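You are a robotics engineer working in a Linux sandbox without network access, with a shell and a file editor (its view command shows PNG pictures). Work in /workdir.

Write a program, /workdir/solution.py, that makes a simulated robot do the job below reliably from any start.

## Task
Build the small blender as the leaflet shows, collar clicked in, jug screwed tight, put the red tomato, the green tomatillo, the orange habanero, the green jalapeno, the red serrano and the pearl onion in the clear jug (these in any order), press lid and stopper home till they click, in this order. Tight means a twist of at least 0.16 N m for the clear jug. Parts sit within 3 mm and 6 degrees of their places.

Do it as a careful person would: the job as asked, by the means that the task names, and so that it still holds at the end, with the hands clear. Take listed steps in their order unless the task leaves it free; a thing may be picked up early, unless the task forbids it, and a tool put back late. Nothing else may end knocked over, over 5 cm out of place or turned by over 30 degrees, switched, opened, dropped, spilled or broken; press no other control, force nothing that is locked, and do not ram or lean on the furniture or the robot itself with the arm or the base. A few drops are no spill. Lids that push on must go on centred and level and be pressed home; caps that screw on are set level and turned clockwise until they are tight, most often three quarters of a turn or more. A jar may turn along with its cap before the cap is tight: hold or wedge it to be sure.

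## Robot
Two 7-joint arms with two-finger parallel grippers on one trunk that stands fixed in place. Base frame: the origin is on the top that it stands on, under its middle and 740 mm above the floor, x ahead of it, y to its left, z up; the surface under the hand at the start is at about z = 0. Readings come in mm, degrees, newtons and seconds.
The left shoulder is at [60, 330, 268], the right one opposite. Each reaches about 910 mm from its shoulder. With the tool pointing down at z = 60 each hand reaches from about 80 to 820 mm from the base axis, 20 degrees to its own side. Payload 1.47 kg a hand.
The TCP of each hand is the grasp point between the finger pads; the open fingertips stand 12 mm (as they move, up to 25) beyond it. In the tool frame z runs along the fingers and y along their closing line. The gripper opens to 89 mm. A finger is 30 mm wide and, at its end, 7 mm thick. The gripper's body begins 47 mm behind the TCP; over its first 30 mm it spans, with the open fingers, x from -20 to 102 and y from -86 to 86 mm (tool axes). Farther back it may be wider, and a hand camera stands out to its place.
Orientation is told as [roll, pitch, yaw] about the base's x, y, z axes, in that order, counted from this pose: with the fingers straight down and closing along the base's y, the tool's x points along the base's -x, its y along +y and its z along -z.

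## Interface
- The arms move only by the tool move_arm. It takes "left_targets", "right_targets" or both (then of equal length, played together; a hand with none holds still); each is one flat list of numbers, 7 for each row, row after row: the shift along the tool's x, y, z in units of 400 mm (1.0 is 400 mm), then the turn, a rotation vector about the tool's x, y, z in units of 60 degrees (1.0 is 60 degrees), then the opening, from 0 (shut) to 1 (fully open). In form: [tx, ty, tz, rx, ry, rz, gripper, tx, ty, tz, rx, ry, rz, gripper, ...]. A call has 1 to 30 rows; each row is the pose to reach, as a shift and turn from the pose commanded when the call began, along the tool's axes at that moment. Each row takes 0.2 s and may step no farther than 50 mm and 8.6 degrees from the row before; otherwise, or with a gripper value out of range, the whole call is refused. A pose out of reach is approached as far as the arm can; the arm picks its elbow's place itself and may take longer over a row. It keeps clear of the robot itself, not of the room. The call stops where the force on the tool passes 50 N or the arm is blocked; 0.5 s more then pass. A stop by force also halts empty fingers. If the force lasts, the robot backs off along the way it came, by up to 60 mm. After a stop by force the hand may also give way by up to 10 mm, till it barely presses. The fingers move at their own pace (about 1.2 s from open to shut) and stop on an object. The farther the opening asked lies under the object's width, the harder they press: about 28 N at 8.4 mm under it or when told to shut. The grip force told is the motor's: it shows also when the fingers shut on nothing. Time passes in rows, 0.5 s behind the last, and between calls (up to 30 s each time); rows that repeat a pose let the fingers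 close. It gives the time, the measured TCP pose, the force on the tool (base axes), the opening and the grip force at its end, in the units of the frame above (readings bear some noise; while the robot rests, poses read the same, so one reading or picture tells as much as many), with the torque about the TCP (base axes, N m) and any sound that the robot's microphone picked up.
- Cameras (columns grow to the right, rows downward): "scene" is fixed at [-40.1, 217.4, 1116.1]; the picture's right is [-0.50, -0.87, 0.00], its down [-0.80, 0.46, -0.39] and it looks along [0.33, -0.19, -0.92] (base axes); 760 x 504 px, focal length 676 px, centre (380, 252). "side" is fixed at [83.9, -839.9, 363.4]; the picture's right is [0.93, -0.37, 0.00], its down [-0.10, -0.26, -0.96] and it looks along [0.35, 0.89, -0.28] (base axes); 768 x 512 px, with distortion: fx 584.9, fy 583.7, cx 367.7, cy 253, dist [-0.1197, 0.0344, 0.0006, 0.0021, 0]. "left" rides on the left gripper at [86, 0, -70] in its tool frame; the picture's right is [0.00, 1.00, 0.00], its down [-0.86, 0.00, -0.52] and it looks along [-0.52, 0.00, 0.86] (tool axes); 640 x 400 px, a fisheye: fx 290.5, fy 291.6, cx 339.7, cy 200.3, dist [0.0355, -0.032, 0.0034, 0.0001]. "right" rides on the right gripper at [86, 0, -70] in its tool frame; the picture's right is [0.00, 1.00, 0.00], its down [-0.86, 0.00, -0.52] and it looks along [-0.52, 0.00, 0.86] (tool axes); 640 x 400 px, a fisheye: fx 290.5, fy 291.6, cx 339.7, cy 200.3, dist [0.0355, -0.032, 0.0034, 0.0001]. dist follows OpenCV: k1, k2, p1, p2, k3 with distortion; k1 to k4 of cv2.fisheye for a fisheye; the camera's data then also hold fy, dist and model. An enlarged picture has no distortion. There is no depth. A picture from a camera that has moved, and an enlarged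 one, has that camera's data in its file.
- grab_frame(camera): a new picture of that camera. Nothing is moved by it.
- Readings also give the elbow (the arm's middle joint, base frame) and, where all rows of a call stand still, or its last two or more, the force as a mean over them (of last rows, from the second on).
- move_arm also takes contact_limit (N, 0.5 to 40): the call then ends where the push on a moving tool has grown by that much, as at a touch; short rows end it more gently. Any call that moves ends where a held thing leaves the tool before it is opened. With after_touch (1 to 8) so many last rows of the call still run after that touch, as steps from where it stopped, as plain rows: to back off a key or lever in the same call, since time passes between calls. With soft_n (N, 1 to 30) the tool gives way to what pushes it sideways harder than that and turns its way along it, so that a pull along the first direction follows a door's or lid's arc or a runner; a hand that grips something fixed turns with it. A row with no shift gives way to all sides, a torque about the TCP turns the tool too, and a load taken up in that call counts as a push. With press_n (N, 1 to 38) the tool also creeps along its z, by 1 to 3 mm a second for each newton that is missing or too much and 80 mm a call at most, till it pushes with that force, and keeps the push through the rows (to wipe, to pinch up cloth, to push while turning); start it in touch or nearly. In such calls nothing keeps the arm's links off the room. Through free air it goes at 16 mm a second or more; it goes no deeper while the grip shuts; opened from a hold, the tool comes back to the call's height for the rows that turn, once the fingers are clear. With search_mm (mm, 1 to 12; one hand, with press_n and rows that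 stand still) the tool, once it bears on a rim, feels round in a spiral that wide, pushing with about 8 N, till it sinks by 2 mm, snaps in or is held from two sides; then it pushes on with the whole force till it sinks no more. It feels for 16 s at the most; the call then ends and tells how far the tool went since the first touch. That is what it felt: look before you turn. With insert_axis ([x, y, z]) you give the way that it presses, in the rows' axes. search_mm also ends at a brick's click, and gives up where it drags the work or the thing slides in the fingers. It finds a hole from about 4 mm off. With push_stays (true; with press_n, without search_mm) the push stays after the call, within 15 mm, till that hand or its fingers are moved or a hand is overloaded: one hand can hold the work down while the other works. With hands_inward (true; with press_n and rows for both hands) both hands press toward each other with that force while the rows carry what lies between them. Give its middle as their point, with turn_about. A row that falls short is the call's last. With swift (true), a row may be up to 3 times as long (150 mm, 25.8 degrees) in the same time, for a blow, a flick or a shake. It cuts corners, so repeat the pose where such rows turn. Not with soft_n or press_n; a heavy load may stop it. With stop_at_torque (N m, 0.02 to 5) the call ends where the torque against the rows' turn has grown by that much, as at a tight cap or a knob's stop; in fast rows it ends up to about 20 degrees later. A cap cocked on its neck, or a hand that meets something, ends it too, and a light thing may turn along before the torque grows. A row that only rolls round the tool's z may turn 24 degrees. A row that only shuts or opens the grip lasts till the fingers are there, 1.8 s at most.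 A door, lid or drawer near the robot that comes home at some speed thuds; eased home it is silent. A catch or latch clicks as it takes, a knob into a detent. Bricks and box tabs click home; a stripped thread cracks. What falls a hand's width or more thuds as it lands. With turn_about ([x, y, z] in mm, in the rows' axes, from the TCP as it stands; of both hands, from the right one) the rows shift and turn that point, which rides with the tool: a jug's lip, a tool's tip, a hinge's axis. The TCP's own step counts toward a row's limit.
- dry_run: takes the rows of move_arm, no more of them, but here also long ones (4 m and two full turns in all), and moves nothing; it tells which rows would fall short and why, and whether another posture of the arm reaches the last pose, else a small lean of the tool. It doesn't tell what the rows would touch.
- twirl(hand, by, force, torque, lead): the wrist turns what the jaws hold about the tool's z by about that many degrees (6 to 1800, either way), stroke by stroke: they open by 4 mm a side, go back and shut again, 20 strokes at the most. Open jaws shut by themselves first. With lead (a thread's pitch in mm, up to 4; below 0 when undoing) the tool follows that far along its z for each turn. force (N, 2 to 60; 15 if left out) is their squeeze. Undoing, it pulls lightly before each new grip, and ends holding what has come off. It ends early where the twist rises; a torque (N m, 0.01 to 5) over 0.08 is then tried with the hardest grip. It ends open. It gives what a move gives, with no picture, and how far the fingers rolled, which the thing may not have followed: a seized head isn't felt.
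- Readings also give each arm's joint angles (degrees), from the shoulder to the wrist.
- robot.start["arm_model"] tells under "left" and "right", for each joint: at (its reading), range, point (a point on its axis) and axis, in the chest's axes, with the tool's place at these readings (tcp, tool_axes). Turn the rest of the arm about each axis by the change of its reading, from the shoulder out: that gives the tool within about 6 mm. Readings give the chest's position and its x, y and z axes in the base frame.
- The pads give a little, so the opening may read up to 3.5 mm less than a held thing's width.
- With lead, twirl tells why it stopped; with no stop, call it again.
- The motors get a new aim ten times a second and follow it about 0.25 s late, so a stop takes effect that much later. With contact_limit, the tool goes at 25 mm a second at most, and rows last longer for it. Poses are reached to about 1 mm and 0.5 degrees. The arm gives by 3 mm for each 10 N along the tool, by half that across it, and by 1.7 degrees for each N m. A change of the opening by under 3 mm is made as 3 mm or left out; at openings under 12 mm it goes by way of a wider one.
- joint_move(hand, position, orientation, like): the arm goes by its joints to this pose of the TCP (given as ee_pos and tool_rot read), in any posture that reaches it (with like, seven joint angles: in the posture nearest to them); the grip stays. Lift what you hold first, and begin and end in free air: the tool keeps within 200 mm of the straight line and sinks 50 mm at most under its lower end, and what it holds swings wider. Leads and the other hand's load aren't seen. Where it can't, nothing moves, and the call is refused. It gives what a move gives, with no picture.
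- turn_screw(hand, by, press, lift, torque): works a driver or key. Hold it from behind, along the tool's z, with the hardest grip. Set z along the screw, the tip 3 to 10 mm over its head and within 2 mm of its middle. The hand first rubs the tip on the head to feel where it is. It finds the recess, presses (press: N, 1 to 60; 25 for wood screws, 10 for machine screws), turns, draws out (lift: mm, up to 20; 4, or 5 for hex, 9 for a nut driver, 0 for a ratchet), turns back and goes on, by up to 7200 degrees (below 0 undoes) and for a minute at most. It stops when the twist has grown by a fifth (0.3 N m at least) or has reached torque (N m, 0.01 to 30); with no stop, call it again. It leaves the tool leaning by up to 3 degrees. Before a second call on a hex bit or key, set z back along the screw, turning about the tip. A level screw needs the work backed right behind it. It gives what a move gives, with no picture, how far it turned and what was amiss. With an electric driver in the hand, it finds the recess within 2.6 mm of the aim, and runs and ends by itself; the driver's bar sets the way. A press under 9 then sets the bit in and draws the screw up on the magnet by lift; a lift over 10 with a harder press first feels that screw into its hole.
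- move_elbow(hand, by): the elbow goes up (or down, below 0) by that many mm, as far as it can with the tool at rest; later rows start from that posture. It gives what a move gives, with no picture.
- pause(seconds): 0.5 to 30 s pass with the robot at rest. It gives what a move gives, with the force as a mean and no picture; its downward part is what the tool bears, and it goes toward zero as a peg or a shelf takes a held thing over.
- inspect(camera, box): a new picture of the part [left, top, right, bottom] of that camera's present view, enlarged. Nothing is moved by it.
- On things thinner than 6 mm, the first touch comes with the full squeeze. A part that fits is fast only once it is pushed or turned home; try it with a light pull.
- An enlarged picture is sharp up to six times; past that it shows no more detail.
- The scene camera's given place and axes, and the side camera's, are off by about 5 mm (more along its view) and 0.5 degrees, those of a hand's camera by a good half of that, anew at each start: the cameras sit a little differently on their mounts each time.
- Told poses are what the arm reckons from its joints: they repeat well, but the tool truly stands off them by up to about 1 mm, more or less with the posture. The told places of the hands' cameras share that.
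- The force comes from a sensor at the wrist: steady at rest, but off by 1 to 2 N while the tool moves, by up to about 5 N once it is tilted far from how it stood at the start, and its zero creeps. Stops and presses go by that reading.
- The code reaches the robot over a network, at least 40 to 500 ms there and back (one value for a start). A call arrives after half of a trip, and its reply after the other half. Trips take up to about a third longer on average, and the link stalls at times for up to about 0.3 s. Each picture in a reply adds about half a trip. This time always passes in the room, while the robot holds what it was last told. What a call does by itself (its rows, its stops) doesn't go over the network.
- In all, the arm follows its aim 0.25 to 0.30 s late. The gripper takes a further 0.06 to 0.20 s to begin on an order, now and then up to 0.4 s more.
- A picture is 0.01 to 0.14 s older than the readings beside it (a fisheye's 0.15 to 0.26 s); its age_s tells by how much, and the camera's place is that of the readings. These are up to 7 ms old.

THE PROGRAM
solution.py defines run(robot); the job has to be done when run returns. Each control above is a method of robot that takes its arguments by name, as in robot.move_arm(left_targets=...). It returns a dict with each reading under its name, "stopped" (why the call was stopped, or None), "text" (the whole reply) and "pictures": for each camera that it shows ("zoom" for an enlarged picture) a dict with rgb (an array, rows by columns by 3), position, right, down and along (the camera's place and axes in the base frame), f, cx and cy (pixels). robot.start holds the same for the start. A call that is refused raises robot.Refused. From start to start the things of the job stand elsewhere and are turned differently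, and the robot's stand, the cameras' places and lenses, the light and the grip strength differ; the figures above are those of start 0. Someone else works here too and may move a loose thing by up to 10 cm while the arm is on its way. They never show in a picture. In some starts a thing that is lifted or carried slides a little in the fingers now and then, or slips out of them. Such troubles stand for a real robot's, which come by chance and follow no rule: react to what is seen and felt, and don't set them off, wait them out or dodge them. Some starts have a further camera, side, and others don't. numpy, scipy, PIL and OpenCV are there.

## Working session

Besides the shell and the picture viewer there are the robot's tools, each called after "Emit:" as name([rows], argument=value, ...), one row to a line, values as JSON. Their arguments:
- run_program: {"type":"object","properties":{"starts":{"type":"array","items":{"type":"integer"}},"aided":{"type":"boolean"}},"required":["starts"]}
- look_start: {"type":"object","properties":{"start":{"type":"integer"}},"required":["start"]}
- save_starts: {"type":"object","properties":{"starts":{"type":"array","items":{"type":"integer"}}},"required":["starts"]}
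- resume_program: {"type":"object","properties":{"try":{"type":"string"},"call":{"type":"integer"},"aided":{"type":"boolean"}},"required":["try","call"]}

Start 0 reads:
time_s: 0.0
left_ee_pos: [381.7, 261.3, 337.1]
left_tool_rot: [0.2, -0.1, 0.1]
left_contact_force: [0.0, 0.0, 0.0]
left_ft_torque: [0.0, 0.0, 0.0]
left_grip_width: 88.8
left_grasp_force: 0.2
left_joint angles: [81.8, -49.2, -44.0, 123.9, -32.0, 95.1, -133.5]
left_elbow: [68.1, 530.0, 487.9]
right_ee_pos: [380.4, -91.8, 381.5]
right_tool_rot: [0.1, 0.0, -0.1]
right_contact_force: [0.0, 0.0, 0.0]
right_ft_torque: [0.0, 0.0, 0.0]
right_grip_width: 88.8
right_grasp_force: 0.0
right_joint angles: [47.4, -14.7, -9.0, 106.8, -2.3, 87.6, -141.2]
right_elbow: [49.9, -352.8, 565.0]
chest position: [0.1, -0.0, 268.0]
chest axes: [[1.0, 0.0, 0.0], [0.0, 1.0, 0.0], [0.0, 0.0, 1.0]]
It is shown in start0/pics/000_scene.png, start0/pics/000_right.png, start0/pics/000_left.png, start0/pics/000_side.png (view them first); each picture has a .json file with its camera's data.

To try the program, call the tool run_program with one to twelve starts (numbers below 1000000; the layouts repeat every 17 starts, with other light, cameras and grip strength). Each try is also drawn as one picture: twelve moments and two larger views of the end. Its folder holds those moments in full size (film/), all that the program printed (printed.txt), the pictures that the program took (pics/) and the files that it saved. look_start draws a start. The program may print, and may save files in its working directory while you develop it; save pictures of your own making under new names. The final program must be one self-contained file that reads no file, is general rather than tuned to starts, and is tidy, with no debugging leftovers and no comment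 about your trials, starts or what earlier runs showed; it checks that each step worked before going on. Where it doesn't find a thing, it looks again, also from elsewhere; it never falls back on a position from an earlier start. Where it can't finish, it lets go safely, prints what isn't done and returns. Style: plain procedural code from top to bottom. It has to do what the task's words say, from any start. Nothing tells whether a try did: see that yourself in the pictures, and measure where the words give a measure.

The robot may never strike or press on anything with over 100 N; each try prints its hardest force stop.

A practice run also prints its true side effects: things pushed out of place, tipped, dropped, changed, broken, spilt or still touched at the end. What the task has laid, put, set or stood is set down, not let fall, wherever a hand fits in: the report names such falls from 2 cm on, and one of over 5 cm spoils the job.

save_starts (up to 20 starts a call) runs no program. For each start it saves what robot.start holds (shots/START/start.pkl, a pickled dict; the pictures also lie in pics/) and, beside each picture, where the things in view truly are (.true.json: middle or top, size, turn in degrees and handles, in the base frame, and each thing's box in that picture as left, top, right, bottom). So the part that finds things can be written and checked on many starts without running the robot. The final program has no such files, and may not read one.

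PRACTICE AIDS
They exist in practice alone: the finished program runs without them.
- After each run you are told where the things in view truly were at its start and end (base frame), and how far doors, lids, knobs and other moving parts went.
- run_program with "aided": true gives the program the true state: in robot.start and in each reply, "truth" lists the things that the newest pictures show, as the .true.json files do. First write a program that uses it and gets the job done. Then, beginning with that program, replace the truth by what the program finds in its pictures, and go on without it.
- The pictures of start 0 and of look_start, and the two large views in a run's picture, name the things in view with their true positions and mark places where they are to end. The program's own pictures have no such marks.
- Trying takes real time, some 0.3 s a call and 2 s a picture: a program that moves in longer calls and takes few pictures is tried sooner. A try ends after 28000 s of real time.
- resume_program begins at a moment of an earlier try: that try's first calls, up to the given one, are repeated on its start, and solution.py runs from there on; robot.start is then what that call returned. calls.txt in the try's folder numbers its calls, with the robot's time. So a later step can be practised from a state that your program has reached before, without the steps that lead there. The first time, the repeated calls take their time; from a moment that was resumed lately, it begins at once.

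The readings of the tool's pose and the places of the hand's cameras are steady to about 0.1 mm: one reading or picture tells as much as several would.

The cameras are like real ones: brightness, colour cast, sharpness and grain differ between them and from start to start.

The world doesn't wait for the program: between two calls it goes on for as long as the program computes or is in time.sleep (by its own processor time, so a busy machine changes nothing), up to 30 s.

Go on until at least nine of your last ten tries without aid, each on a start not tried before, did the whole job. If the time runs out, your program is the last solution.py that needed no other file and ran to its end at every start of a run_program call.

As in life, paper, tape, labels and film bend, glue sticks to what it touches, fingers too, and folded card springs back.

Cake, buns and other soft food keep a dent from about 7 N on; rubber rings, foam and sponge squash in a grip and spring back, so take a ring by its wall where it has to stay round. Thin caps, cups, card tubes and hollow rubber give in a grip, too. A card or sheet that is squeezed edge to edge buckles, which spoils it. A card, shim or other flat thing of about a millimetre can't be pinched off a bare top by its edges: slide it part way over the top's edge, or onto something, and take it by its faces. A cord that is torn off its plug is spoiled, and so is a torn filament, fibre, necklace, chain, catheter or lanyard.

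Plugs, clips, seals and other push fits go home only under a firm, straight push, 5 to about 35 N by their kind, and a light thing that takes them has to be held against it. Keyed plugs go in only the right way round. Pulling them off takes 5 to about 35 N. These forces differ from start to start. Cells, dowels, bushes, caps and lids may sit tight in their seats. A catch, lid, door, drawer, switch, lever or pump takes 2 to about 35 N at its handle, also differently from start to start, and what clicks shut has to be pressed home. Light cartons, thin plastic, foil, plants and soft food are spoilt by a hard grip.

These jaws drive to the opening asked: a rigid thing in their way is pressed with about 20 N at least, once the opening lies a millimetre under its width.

```bash
cd /workdir; ls -laR . | head -50; cat start0/pics/*.json; nproc; free -g; python3 -c "import cv2, numpy, scipy, sys; print(cv2.__version__, numpy.__version__, scipy.__version__, sys.version)"; pip list 2>/dev/null
```

```text
.:
total 16
drwxr-xr-x  4 agent agent 4096 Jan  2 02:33 .
drwxr-xr-x 22 root  root  4096 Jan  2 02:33 ..
drwxr-xr-x  2 agent agent 4096 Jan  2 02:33 pics
drwxr-xr-x  3 agent agent 4096 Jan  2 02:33 start0

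./pics:
total 8
drwxr-xr-x 2 agent agent 4096 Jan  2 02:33 .
drwxr-xr-x 4 agent agent 4096 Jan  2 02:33 ..

./start0:
total 12
drwxr-xr-x 3 agent agent 4096 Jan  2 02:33 .
drwxr-xr-x 4 agent agent 4096 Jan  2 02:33 ..
drwxr-xr-x 2 agent agent 4096 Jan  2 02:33 pics

./start0/pics:
total 1884
drwxr-xr-x 2 agent agent   4096 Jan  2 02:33 .
drwxr-xr-x 3 agent agent   4096 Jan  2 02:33 ..
-rw-r--r-- 1 agent agent    265 Jan  1  1970 000_left.json
-rw-r--r-- 1 agent agent 350074 Jan  1  1970 000_left.png
-rw-r--r-- 1 agent agent    267 Jan  1  1970 000_right.json
-rw-r--r-- 1 agent agent 348575 Jan  1  1970 000_right.png
-rw-r--r-- 1 agent agent    197 Jan  1  1970 000_scene.json
-rw-r--r-- 1 agent agent 612661 Jan  1  1970 000_scene.png
-rw-r--r-- 1 agent agent    270 Jan  1  1970 000_side.json
-rw-r--r-- 1 agent agent 585221 Jan  1  1970 000_side.png
{"position": [296.0, 259.6, 407.2], "right": [-0.0013, 1.0, 0.0039], "down": [0.854, -0.0009, 0.5203], "along": [0.5203, 0.004, -0.854], "f": 290.5, "cx": 339.7, "cy": 200.3, "fy": 291.6, "dist": [0.0355, -0.032, 0.0034, 0.0001], "model": "fisheye", "age_s": 0.189}{"position": [293.4, -91.4, 451.9], "right": [0.0017, 1.0, 0.0014], "down": [0.8544, -0.0022, 0.5195], "along": [0.5195, 0.0003, -0.8544], "f": 290.5, "cx": 339.7, "cy": 200.3, "fy": 291.6, "dist": [0.0355, -0.032, 0.0034, 0.0001], "model": "fisheye", "age_s": 0.174}{"position": [-40.1, 217.4, 1116.1], "right": [-0.4951, -0.8688, 0.0], "down": [-0.8018, 0.4569, -0.3851], "along": [0.3346, -0.1906, -0.9229], "f": 676.5, "cx": 380.0, "cy": 252.0, "age_s": 0.023}{"position": [83.9, -839.9, 363.4], "right": [0.93, -0.3675, 0.0], "down": [-0.1043, -0.2641, -0.9588], "along": [0.3524, 0.8918, -0.284], "f": 584.9, "cx": 367.7, "cy": 253.0, "fy": 583.7, "dist": [-0.1197, 0.0344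, 0.0006, 0.0021, 0], "model": "radial", "age_s": 0.032}2
               total        used        free      shared  buff/cache   available
Mem:               3           0           3           0           0           3
Swap:              0           0           0
4.12.0 2.3.5 1.16.1 3.13.15 (main, Aug  5 2026, 12:25:43) [GCC 15.3.0]
```

View /workdir/start0/pics/000_scene.png

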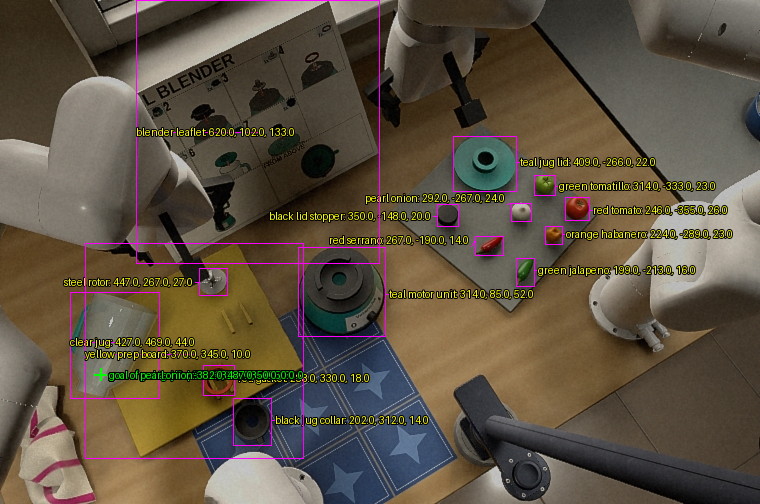

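View /workdir/start0/pics/000_right.png

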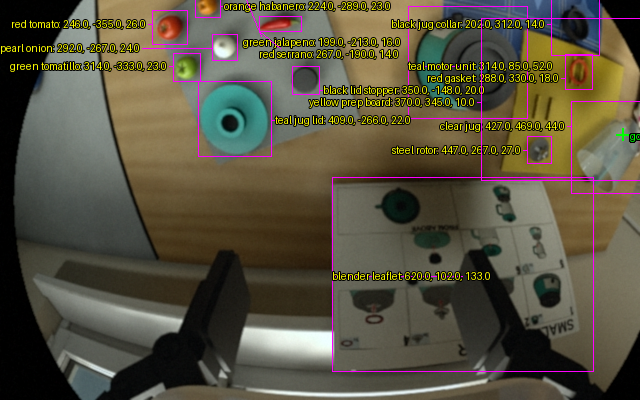

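View /workdir/start0/pics/000_left.png

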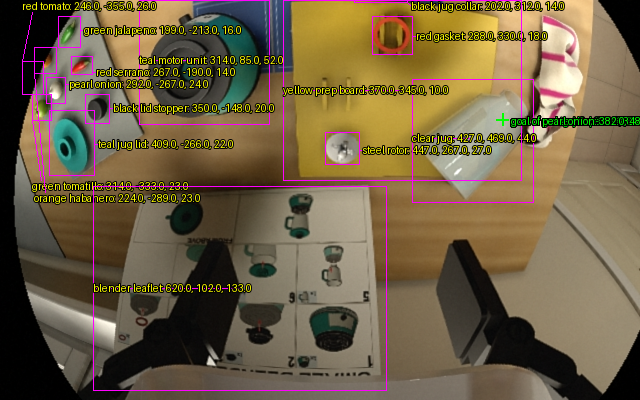

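View /workdir/start0/pics/000_side.png

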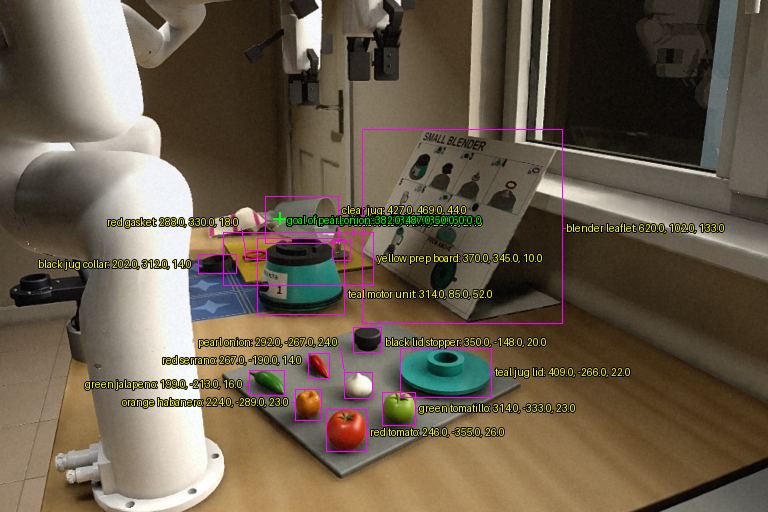

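Emit:
save_starts(starts=[0,1,2,3,4,5,6,7,8,9,10,11,12,13,14,15,16])

```text
shots/0: start.pkl, pics/000_scene.true.json, pics/000_right.true.json, pics/000_left.true.json, pics/000_side.true.json
shots/1: start.pkl, pics/000_scene.true.json, pics/000_right.true.json, pics/000_left.true.json, pics/000_side.true.json
shots/2: start.pkl, pics/000_scene.true.json, pics/000_right.true.json, pics/000_left.true.json, pics/000_side.true.json
shots/3: start.pkl, pics/000_scene.true.json, pics/000_right.true.json, pics/000_left.true.json, pics/000_side.true.json
shots/4: start.pkl, pics/000_scene.true.json, pics/000_right.true.json, pics/000_left.true.json, pics/000_side.true.json
shots/5: start.pkl, pics/000_scene.true.json, pics/000_right.true.json, pics/000_left.true.json, pics/000_side.true.json
shots/6: start.pkl, pics/000_scene.true.json, pics/000_right.true.json, pics/000_left.true.json, pics/000_side.true.json
shots/7: start.pkl, pics/000_scene.true.json, pics/000_right.true.json, pics/000_left.true.json, pics/000_side.true.json
shots/8: start.pkl, pics/000_scene.true.json, pics/000_right.true.json, pics/000_left.true.json, pics/000_side.true.json
shots/9: start.pkl, pics/000_scene.true.json, pics/000_right.true.json, pics/000_left.true.json, pics/000_side.true.json
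shots/10: start.pkl, pics/000_scene.true.json, pics/000_right.true.json, pics/000_left.true.json, pics/000_side.true.json
shots/11: start.pkl, pics/000_scene.true.json, pics/000_right.true.json, pics/000_left.true.json, pics/000_side.true.json
shots/12: start.pkl, pics/000_scene.true.json, pics/000_right.true.json, pics/000_left.true.json, pics/000_side.true.json
shots/13: start.pkl, pics/000_scene.true.json, pics/000_right.true.json, pics/000_left.true.json, pics/000_side.true.json
shots/14: start.pkl, pics/000_scene.true.json, pics/000_right.true.json, pics/000_left.true.json, pics/000_side.true.json
shots/15: start.pkl, pics/000_scene.true.json, pics/000_right.true.json, pics/000_left.true.json, pics/000_side.true.json
shots/16: start.pkl, pics/000_scene.true.json, pics/000_right.true.json, pics/000_left.true.json, pics/000_side.true.json
```

```bash
cd /workdir; ls -R shots/0 shots/1; cat shots/0/pics/000_scene.true.json; python3 -c "
import pickle
s=pickle.load(open('shots/0/start.pkl','rb'))
for k,v in s.items():
    if k=='pictures':
        for c,p in v.items(): print(c,{a:(b if a!='rgb' else b.shape) for a,b in p.items()})
    else: print(k, repr(v))
"
```

```text
shots/0:
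pics
start.pkl

shots/0/pics:
000_left.json
000_left.png
000_left.true.json
000_right.json
000_right.png
000_right.true.json
000_scene.json
000_scene.png
000_scene.true.json
000_side.json
000_side.png
000_side.true.json

shots/1:
pics
start.pkl

shots/1/pics:
000_left.json
000_left.png
000_left.true.json
000_right.json
000_right.png
000_right.true.json
000_scene.json
000_scene.png
000_scene.true.json
000_side.json
000_side.png
000_side.true.json
{"time_s": 0.0, "things": [{"name": "teal motor unit", "centre": [314.0, 85.0, 52.0], "size": [144.0, 151.0, 103.0], "yaw": -72.0, "tilt": 0, "foot_top_z": [0.0, 103.0], "box": [298, 247, 385, 336]}, {"name": "steel rotor", "centre": [447.0, 267.0, 27.0], "size": [48.0, 48.0, 37.0], "yaw": 71.0, "tilt": 0, "foot_top_z": [8.0, 45.0], "box": [199, 268, 227, 295]}, {"name": "red gasket", "centre": [288.0, 330.0, 18.0], "size": [48.0, 48.0, 4.0], "yaw": -90.0, "tilt": 0, "foot_top_z": [16.0, 20.0], "box": [203, 365, 234, 395]}, {"name": "black jug collar", "centre": [202.0, 312.0, 14.0], "size": [76.0, 58.0, 20.0], "yaw": 176.0, "tilt": 6, "foot_top_z": [0.0, 28.0], "box": [233, 398, 271, 445]}, {"name": "clear jug", "centre": [427.0, 469.0, 44.0], "size": [152.0, 105.0, 149.0], "yaw": 42.0, "tilt": 85, "foot_top_z": [-45.0, 132.0], "box": [70, 292, 159, 398]}, {"name": "red tomato", "centre": [246.0, -355.0, 26.0], "size": [42.0, 41.0, 36.0], "yaw": -123.0, "tilt": 4, "foot_top_z": [5.0, 46.0], "box": [565, 197, 589, 220]}, {"name": "mini jug", "top": [382.0, 487.0, 50.0], "size": [68.0, 68.0], "yaw": 42.0}, {"name": "green tomatillo", "centre": [314.0, -333.0, 23.0], "size": [37.0, 36.0, 31.0], "yaw": -123.0, "tilt": 4, "foot_top_z": [6.0, 40.0], "box": [534, 175, 555, 195]}, {"name": "orange habanero", "centre": [224.0, -289.0, 23.0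], "size": [29.0, 28.0, 30.0], "yaw": -123.0, "tilt": 7, "foot_top_z": [5.0, 40.0], "box": [545, 226, 562, 244]}, {"name": "green jalapeno", "centre": [199.0, -213.0, 16.0], "size": [52.0, 22.0, 20.0], "yaw": -64.0, "tilt": 28, "foot_top_z": [0.0, 33.0], "box": [516, 258, 534, 286]}, {"name": "red serrano", "centre": [267.0, -190.0, 14.0], "size": [52.0, 18.0, 16.0], "yaw": -83.0, "tilt": 64, "foot_top_z": [0.0, 28.0], "box": [475, 236, 503, 255]}, {"name": "pearl onion", "centre": [292.0, -267.0, 24.0], "size": [34.0, 34.0, 31.0], "yaw": -162.0, "tilt": 0, "foot_top_z": [8.0, 39.0], "box": [511, 203, 531, 221]}, {"name": "teal jug lid", "centre": [409.0, -266.0, 22.0], "size": [114.0, 114.0, 28.0], "yaw": 17.0, "tilt": 0, "foot_top_z": [8.0, 36.0], "box": [453, 136, 516, 191]}, {"name": "black lid stopper", "centre": [350.0, -148.0, 20.0], "size": [38.0, 38.0, 24.0], "yaw": 18.0, "tilt": 0, "foot_top_z": [8.0, 32.0], "box": [437, 204, 458, 226]}, {"name": "yellow prep board", "centre": [370.0, 345.0, 10.0], "size": [290.0, 260.0, 19.0], "yaw": -90.0, "tilt": 0, "foot_top_z": [0.0, 19.0], "box": [85, 243, 303, 458]}, {"name": "blender leaflet", "centre": [620.0, 102.0, 133.0], "size": [420.0, 193.0, 265.0], "yaw": -88.0, "tilt": 0, "foot_top_z": [0.0, 265.0], "box": [136, 0, 379, 263]}]}stopped None
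text 'time_s: 0.0\nleft_ee_pos: [381.7, 261.3, 337.1]\nleft_tool_rot: [0.2, -0.1, 0.1]\nleft_contact_force: [0.0, 0.0, 0.0]\nleft_ft_torque: [0.0, 0.0, 0.0]\nleft_grip_width: 88.8\nleft_grasp_force: 0.2\nleft_joint angles: [81.8, -49.2, -44.0, 123.9, -32.0, 95.1, -133.5]\nleft_elbow: [68.1, 530.0, 487.9]\nright_ee_pos: [380.4, -91.8, 381.5]\nright_tool_rot: [0.1, 0.0, -0.1]\nright_contact_force: [0.0, 0.0, 0.0]\nright_ft_torque: [0.0, 0.0, 0.0]\nright_grip_width: 88.8\nright_grasp_force: 0.0\nright_joint angles: [47.4, -14.7, -9.0, 106.8, -2.3, 87.6, -141.2]\nright_elbow: [49.9, -352.8, 565.0]\nchest position: [0.1, -0.0, 268.0]\nchest axes: [[1.0, 0.0, 0.0], [0.0, 1.0, 0.0], [0.0, 0.0, 1.0]]'
time_s 0.0
left_ee_pos [381.7, 261.3, 337.1]
left_tool_rot [0.2, -0.1, 0.1]
left_contact_force [0.0, 0.0, 0.0]
left_ft_torque [0.0, 0.0, 0.0]
left_grip_width 88.8
left_grasp_force 0.2
left_joint angles [81.8, -49.2, -44.0, 123.9, -32.0, 95.1, -133.5]
left_elbow [68.1, 530.0, 487.9]
right_ee_pos [380.4, -91.8, 381.5]
right_tool_rot [0.1, 0.0, -0.1]
right_contact_force [0.0, 0.0, 0.0]
right_ft_torque [0.0, 0.0, 0.0]
right_grip_width 88.8
right_grasp_force 0.0
right_joint angles [47.4, -14.7, -9.0, 106.8, -2.3, 87.6, -141.2]
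right_elbow [49.9, -352.8, 565.0]
chest position [0.1, -0.0, 268.0]
chest axes [[1.0, 0.0, 0.0], [0.0, 1.0, 0.0], [0.0, 0.0, 1.0]]
scene {'position': array([ -40.1,  217.4, 1116.1]), 'right': array([-0.4951, -0.8688,  0.    ]), 'down': array([-0.8018,  0.4569, -0.3851]), 'along': array([ 0.3346, -0.1906, -0.9229]), 'f': 676.5, 'cx': 380.0, 'cy': 252.0, 'age_s': 0.023, 'rgb': (504, 760, 3)}
right {'position': array([293.4, -91.4, 451.9]), 'right': array([0.0017, 1.    , 0.0014]), 'down': array([ 0.8544, -0.0022,  0.5195]), 'along': array([ 5.195e-01,  3.000e-04, -8.544e-01]), 'f': 290.5, 'cx': 339.7, 'cy': 200.3, 'fy': 291.6, 'dist': array([ 0.0355, -0.032 ,  0.0034,  0.0001]), 'model': 'fisheye', 'age_s': 0.174, 'rgb': (400, 640, 3)}
left {'position': array([296. , 259.6, 407.2]), 'right': array([-0.0013,  1.    ,  0.0039]), 'down': array([ 0.854 , -0.0009,  0.5203]), 'along': array([ 0.5203,  0.004 , -0.854 ]), 'f': 290.5, 'cx': 339.7, 'cy': 200.3, 'fy': 291.6, 'dist': array([ 0.0355, -0.032 ,  0.0034,  0.0001]), 'model': 'fisheye', 'age_s': 0.189, 'rgb': (400, 640, 3)}
side {'position': array([  83.9, -839.9,  363.4]), 'right': array([ 0.93  , -0.3675,  0.    ]), 'down': array([-0.1043, -0.2641, -0.9588]), 'along': array([ 0.3524,  0.8918, -0.284 ]), 'f': 584.9, 'cx': 367.7, 'cy': 253.0, 'fy': 583.7, 'dist': array([-0.1197,  0.0344,  0.0006,  0.0021,  0.    ]), 'model': 'radial', 'age_s': 0.032, 'rgb': (512, 768, 3)}
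arm_model {'left': {'at': [81.83, -49.17, -43.98, 123.85, -32.05, 95.14, -133.47], 'range': [[-175.0, 175.0], [-116.0, 118.0], [-175.0, 175.0], [-3.0, 181.0], [-175.0, 175.0], [-95.0, 178.0], [-175.0, 175.0]], 'point': [[60.0, 330.0, 0.0], [60.0, 330.0, 0.0], [28.5, 549.5, 191.6], [68.1, 530.2, 220.2], [328.8, 315.2, 315.9], [328.8, 315.2, 315.9], [381.3, 260.5, 218.8]], 'axis': [[0.0, 0.0, -1.0], [0.9899, 0.1421, 0.0], [0.1075, -0.749, -0.6538], [0.6478, 0.5516, -0.5254], [-0.6862, 0.7221, -0.088], [0.7246, 0.6891, 0.0037], [-0.0016, -0.0036, 1.0]], 'slides': [False, False, False, False, False, False, False], 'tcp': [381.5, 261.1, 69.0], 'tool_axes': [[-1.0, -0.0016, -0.0016], [-0.0016, 1.0, 0.0036], [0.0016, 0.0036, -1.0]]}, 'right': {'at': [47.37, -14.68, -9.0, 106.85, -2.25, 87.59, -141.18], 'range': [[-175.0, 175.0], [-116.0, 118.0], [-175.0, 175.0], [-3.0, 181.0], [-175.0, 175.0], [-95.0, 178.0], [-175.0, 175.0]], 'point': [[60.0, -330.0, 0.0], [60.0, -330.0, 0.0], [9.7, -384.6, 283.5], [49.7, -353.3, 296.6], [321.0, -139.5, 360.0], [321.0, -139.5, 360.0], [380.3, -91.8, 263.1]], 'axis': [[0.0, 0.0, 1.0], [-0.7357, 0.6773, 0.0], [-0.1717, -0.1865, 0.9673], [-0.6242, 0.7802, 0.0396], [0.7792, 0.6255, -0.0408], [-0.626, 0.7799, 0.0004], [0.0008, 0.0011, -1.0]], 'slides': [False, False, False, False, False, False, False], 'tcp': [380.4, -91.7, 113.3], 'tool_axes': [[-1.0, 0.0012, -0.0008], [0.0012, 1.0, 0.0011], [0.0008, 0.0011, -1.0]]}}
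```

```bash
cd /workdir; cat > tools_list.py <<'E'
import json,glob,pickle
for s in range(17):
    T={}
    for f in glob.glob(f'shots/{s}/pics/*.true.json'):
        for t in json.load(open(f))['things']: T[t['name']]=t
    st=pickle.load(open(f'shots/{s}/start.pkl','rb'))
    print('---',s,list(st['pictures']), st['left_ee_pos'],st['right_ee_pos'],st['chest position'], st['arm_model']['left']['point'][0], st['pictures']['scene']['position'])
    for n,t in sorted(T.items()):
        print(f"{n:22s}",t.get('centre',t.get('top')),t['size'],t['yaw'],t.get('tilt'),t.get('foot_top_z'))
E
python3 tools_list.py | head -160
```

```text
--- 0 ['scene', 'right', 'left', 'side'] [381.7, 261.3, 337.1] [380.4, -91.8, 381.5] [0.1, -0.0, 268.0] [60.0, 330.0, 0.0] [ -40.1  217.4 1116.1]
black jug collar       [202.0, 312.0, 14.0] [76.0, 58.0, 20.0] 176.0 6 [0.0, 28.0]
black lid stopper      [350.0, -148.0, 20.0] [38.0, 38.0, 24.0] 18.0 0 [8.0, 32.0]
blender leaflet        [620.0, 102.0, 133.0] [420.0, 193.0, 265.0] -88.0 0 [0.0, 265.0]
clear jug              [427.0, 469.0, 44.0] [152.0, 105.0, 149.0] 42.0 85 [-45.0, 132.0]
green jalapeno         [199.0, -213.0, 16.0] [52.0, 22.0, 20.0] -64.0 28 [0.0, 33.0]
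green tomatillo        [314.0, -333.0, 23.0] [37.0, 36.0, 31.0] -123.0 4 [6.0, 40.0]
mini jug               [382.0, 487.0, 50.0] [68.0, 68.0] 42.0 None None
orange habanero        [224.0, -289.0, 23.0] [29.0, 28.0, 30.0] -123.0 7 [5.0, 40.0]
pearl onion            [292.0, -267.0, 24.0] [34.0, 34.0, 31.0] -162.0 0 [8.0, 39.0]
red gasket             [288.0, 330.0, 18.0] [48.0, 48.0, 4.0] -90.0 0 [16.0, 20.0]
red serrano            [267.0, -190.0, 14.0] [52.0, 18.0, 16.0] -83.0 64 [0.0, 28.0]
red tomato             [246.0, -355.0, 26.0] [42.0, 41.0, 36.0] -123.0 4 [5.0, 46.0]
steel rotor            [447.0, 267.0, 27.0] [48.0, 48.0, 37.0] 71.0 0 [8.0, 45.0]
teal jug lid           [409.0, -266.0, 22.0] [114.0, 114.0, 28.0] 17.0 0 [8.0, 36.0]
teal motor unit        [314.0, 85.0, 52.0] [144.0, 151.0, 103.0] -72.0 0 [0.0, 103.0]
yellow prep board      [370.0, 345.0, 10.0] [290.0, 260.0, 19.0] -90.0 0 [0.0, 19.0]
--- 1 ['scene', 'right', 'left', 'side'] [496.6, -22.6, 313.6] [94.9, -728.9, 304.7] [0.1, 0.1, 268.1] [60.0, 330.0, 0.0] [  16.9 -244.5 1147.1]
black jug collar       [203.0, 32.0, 10.0] [76.0, 58.0, 20.0] -56.0 0 [0.0, 20.0]
black lid stopper      [339.0, -644.0, 20.0] [38.0, 38.0, 24.0] -117.0 0 [8.0, 32.0]
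blender leaflet        [630.0, -158.0, 133.0] [420.0, 193.0, 265.0] -90.0 0 [0.0, 265.0]
clear jug              [456.0, 194.0, 44.0] [152.0, 105.0, 149.0] -78.0 85 [-43.0, 131.0]
green jalapeno         [399.0, -491.0, 16.0] [52.0, 22.0, 20.0] 161.0 28 [0.0, 33.0]
green tomatillo        [232.0, -488.0, 23.0] [37.0, 36.0, 31.0] 103.0 4 [6.0, 40.0]
mini jug               [494.0, 225.0, 50.0] [68.0, 68.0] -78.0 None None
orange habanero        [326.0, -455.0, 23.0] [29.0, 28.0, 30.0] 103.0 7 [5.0, 40.0]
pearl onion            [295.0, -519.0, 24.0] [34.0, 34.0, 31.0] 63.0 0 [8.0, 39.0]
red gasket             [295.0, 72.0, 18.0] [48.0, 48.0, 4.0] -89.0 0 [16.0, 20.0]
red serrano            [368.0, -555.0, 14.0] [52.0, 18.0, 16.0] 142.0 64 [0.0, 28.0]
red tomato             [264.0, -424.0, 26.0] [42.0, 41.0, 36.0] 103.0 4 [5.0, 46.0]
steel rotor            [468.0, 58.0, 27.0] [48.0, 48.0, 37.0] 179.0 0 [8.0, 45.0]
teal jug lid           [214.0, -603.0, 22.0] [114.0, 114.0, 28.0] -117.0 0 [8.0, 36.0]
teal motor unit        [402.0, -176.0, 52.0] [144.0, 151.0, 103.0] 10.0 0 [0.0, 103.0]
yellow prep board      [376.0, 88.0, 10.0] [290.0, 260.0, 19.0] -89.0 0 [0.0, 19.0]
--- 2 ['scene', 'right', 'left', 'side'] [390.6, -29.4, 319.3] [68.7, -730.5, 362.5] [0.1, -0.0, 268.1] [60.0, 330.0, 0.0] [  33.9 -480.1 1170.6]
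black jug collar       [417.0, 61.0, 18.0] [76.0, 58.0, 20.0] 84.0 0 [8.0, 28.0]
black lid stopper      [382.0, -459.0, 20.0] [38.0, 38.0, 24.0] -6.0 0 [8.0, 32.0]
blender leaflet        [566.0, -129.0, 133.0] [420.0, 193.0, 265.0] -91.0 0 [0.0, 265.0]
clear jug              [230.0, 275.0, 43.0] [152.0, 105.0, 149.0] 90.0 85 [-50.0, 135.0]
green jalapeno         [217.0, -458.0, 16.0] [52.0, 22.0, 20.0] -88.0 28 [0.0, 33.0]
green tomatillo        [275.0, -615.0, 23.0] [37.0, 36.0, 31.0] -146.0 4 [6.0, 40.0]
mini jug               [187.0, 254.0, 50.0] [68.0, 68.0] 90.0 None None
orange habanero        [210.0, -538.0, 23.0] [29.0, 28.0, 30.0] -146.0 7 [5.0, 40.0]
pearl onion            [281.0, -545.0, 24.0] [34.0, 34.0, 31.0] 174.0 0 [8.0, 39.0]
red gasket             [224.0, 132.0, 18.0] [48.0, 48.0, 4.0] -90.0 0 [16.0, 20.0]
red serrano            [289.0, -464.0, 14.0] [52.0, 18.0, 16.0] -107.0 64 [0.0, 28.0]
red tomato             [204.0, -608.0, 26.0] [42.0, 41.0, 36.0] -146.0 4 [5.0, 46.0]
steel rotor            [382.0, 153.0, 27.0] [48.0, 48.0, 37.0] -86.0 0 [8.0, 45.0]
teal jug lid           [389.0, -590.0, 22.0] [114.0, 114.0, 28.0] -6.0 0 [8.0, 36.0]
teal motor unit        [319.0, -125.0, 52.0] [144.0, 151.0, 103.0] -70.0 0 [0.0, 103.0]
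yellow prep board      [306.0, 147.0, 10.0] [290.0, 260.0, 19.0] -90.0 0 [0.0, 19.0]
--- 3 ['scene', 'right', 'left', 'side'] [318.0, -36.1, 373.7] [69.0, -730.3, 326.4] [-0.1, -0.0, 268.0] [60.0, 330.0, 0.0] [  64.  -329.7 1163.8]
black jug collar       [476.0, -44.0, 18.0] [76.0, 58.0, 20.0] -79.0 0 [8.0, 28.0]
black lid stopper      [244.0, -513.0, 20.0] [38.0, 38.0, 24.0] 46.0 0 [8.0, 32.0]
clear jug              [330.0, 157.0, 44.0] [152.0, 105.0, 149.0] 159.0 85 [-43.0, 131.0]
green jalapeno         [140.0, -641.0, 16.0] [52.0, 22.0, 20.0] -36.0 28 [0.0, 33.0]
green tomatillo        [299.0, -694.0, 23.0] [37.0, 36.0, 31.0] -95.0 4 [6.0, 40.0]
grey prep board        [255.0, -601.0, 4.0] [280.0, 260.0, 8.0] 46.0 0 [0.0, 8.0]
mini jug               [335.0, 108.0, 50.0] [68.0, 68.0] 159.0 None None
orange habanero        [199.0, -696.0, 23.0] [29.0, 28.0, 30.0] -95.0 7 [5.0, 40.0]
pearl onion            [248.0, -646.0, 24.0] [34.0, 34.0, 31.0] -134.0 0 [8.0, 39.0]
red gasket             [294.0, 31.0, 18.0] [48.0, 48.0, 4.0] -88.0 0 [16.0, 20.0]
red serrano            [189.0, -589.0, 14.0] [52.0, 18.0, 16.0] -55.0 64 [0.0, 28.0]
red tomato             [248.0, -745.0, 26.0] [42.0, 41.0, 36.0] -95.0 4 [5.0, 46.0]
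steel rotor            [378.0, -38.0, 28.0] [48.0, 48.0, 37.0] -88.0 0 [9.0, 46.0]
teal jug lid           [350.0, -590.0, 22.0] [114.0, 114.0, 28.0] 45.0 0 [8.0, 36.0]
teal motor unit        [318.0, -246.0, 52.0] [144.0, 151.0, 103.0] 13.0 0 [0.0, 103.0]
yellow prep board      [376.0, 48.0, 10.0] [290.0, 260.0, 19.0] -88.0 0 [0.0, 19.0]
--- 4 ['scene', 'right', 'left', 'side'] [345.2, 184.4, 350.4] [373.8, -118.9, 347.6] [0.1, -0.2, 267.9] [60.0, 330.0, 0.0] [-127.8    6.3 1083.7]
black jug collar       [318.0, 247.0, 18.0] [76.0, 58.0, 20.0] -109.0 0 [8.0, 28.0]
black lid stopper      [248.0, -324.0, 20.0] [38.0, 38.0, 24.0] 123.0 0 [8.0, 32.0]
blender leaflet        [628.0, 102.0, 133.0] [420.0, 193.0, 265.0] -91.0 0 [0.0, 265.0]
clear jug              [431.0, 444.0, 44.0] [152.0, 105.0, 149.0] 2.0 85 [-43.0, 131.0]
green jalapeno         [351.0, -452.0, 16.0] [52.0, 22.0, 20.0] 41.0 28 [0.0, 33.0]
green tomatillo        [437.0, -309.0, 23.0] [37.0, 36.0, 31.0] -17.0 4 [6.0, 40.0]
mini jug               [408.0, 487.0, 50.0] [68.0, 68.0] 2.0 None None
orange habanero        [418.0, -408.0, 23.0] [29.0, 28.0, 30.0] -17.0 7 [5.0, 40.0]
pearl onion            [379.0, -349.0, 24.0] [34.0, 34.0, 31.0] -57.0 0 [8.0, 39.0]
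red gasket             [288.0, 330.0, 18.0] [48.0, 48.0, 4.0] -90.0 0 [16.0, 20.0]
red serrano            [311.0, -393.0, 14.0] [52.0, 18.0, 16.0] 22.0 64 [0.0, 28.0]
red tomato             [476.0, -370.0, 26.0] [42.0, 41.0, 36.0] -17.0 4 [5.0, 46.0]
steel rotor            [437.0, 295.0, 27.0] [48.0, 48.0, 37.0] -40.0 0 [8.0, 45.0]
teal jug lid           [347.0, -236.0, 22.0] [114.0, 114.0, 28.0] 123.0 0 [8.0, 36.0]
teal motor unit        [324.0, 84.0, 52.0] [144.0, 151.0, 103.0] -179.0 0 [0.0, 103.0]
yellow prep board      [370.0, 345.0, 10.0] [290.0, 260.0, 19.0] -90.0 0 [0.0, 19.0]
--- 5 ['scene', 'right', 'left', 'side'] [316.8, -49.2, 380.5] [441.3, -451.0, 365.6] [0.2, -0.0, 268.1] [60.0, 330.0, 0.0] [ 426.8  144.4 1132.6]
black jug collar       [405.0, 126.0, 18.0] [76.0, 58.0, 20.0] -93.0 0 [8.0, 28.0]
black lid stopper      [516.0, -644.0, 20.0] [38.0, 38.0, 24.0] -97.0 0 [8.0, 32.0]
clear jug              [330.0, 233.0, 45.0] [152.0, 105.0, 149.0] -174.0 92 [-38.0, 128.0]
green jalapeno         [519.0, -479.0, 16.0] [52.0, 22.0, 20.0] -178.0 28 [0.0, 33.0]
green tomatillo        [362.0, -535.0, 23.0] [37.0, 36.0, 31.0] 123.0 4 [6.0, 40.0]
grey prep board        [453.0, -581.0, 4.0] [280.0, 260.0, 8.0] -97.0 0 [0.0, 8.0]
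mini jug               [353.0, 191.0, 56.0] [68.0, 68.0] -174.0 None None
orange habanero        [439.0, -471.0, 23.0] [29.0, 28.0, 30.0] 123.0 7 [5.0, 40.0]
pearl onion            [431.0, -541.0, 24.0] [34.0, 34.0, 31.0] 83.0 0 [8.0, 39.0]
red gasket             [238.0, 80.0, 18.0] [48.0, 48.0, 4.0] -90.0 0 [16.0, 20.0]
red serrano            [512.0, -550.0, 14.0] [52.0, 18.0, 16.0] 162.0 64 [0.0, 28.0]
red tomato             [370.0, -463.0, 26.0] [42.0, 41.0, 36.0] 123.0 4 [5.0, 46.0]
steel rotor            [273.0, 5.0, 27.0] [48.0, 48.0, 37.0] -134.0 0 [8.0, 45.0]
teal jug lid           [385.0, -649.0, 22.0] [114.0, 114.0, 28.0] -97.0 0 [8.0, 36.0]
teal motor unit        [304.0, -250.0, 52.0] [144.0, 151.0, 103.0] -42.0 0 [0.0, 103.0]Traceback (most recent call last):
  File "/workdir/tools_list.py", line 9, in <module>
    print(f"{n:22s}",t.get('centre',t.get('top')),t['size'],t['yaw'],t.get('tilt'),t.get('foot_top_z'))
                                                  ~^^^^^^^^
KeyError: 'size'
```

```bash
cd /workdir; mkdir -p my; python3 -c "
import cv2,numpy as np,pickle
ims=[pickle.load(open(f'shots/{s}/start.pkl','rb'))['pictures']['scene']['rgb'] for s in range(17)]
print([i.shape for i in ims])
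ims=[cv2.resize(i,(760,504)) for i in ims]+[np.zeros((504,760,3),np.uint8)]
for k in range(3):
    g=np.vstack([np.hstack(ims[6*k+2*r:6*k+2*r+2]) for r in range(3)])
    cv2.imwrite(f'my/scenes{k}.png',g[:,:,::-1])
"
```

```text
[(504, 760, 3), (504, 760, 3), (504, 760, 3), (504, 760, 3), (504, 760, 3), (504, 760, 3), (504, 760, 3), (504, 760, 3), (504, 760, 3), (504, 760, 3), (504, 760, 3), (504, 760, 3), (504, 760, 3), (504, 760, 3), (504, 760, 3), (504, 760, 3), (504, 760, 3)]
```

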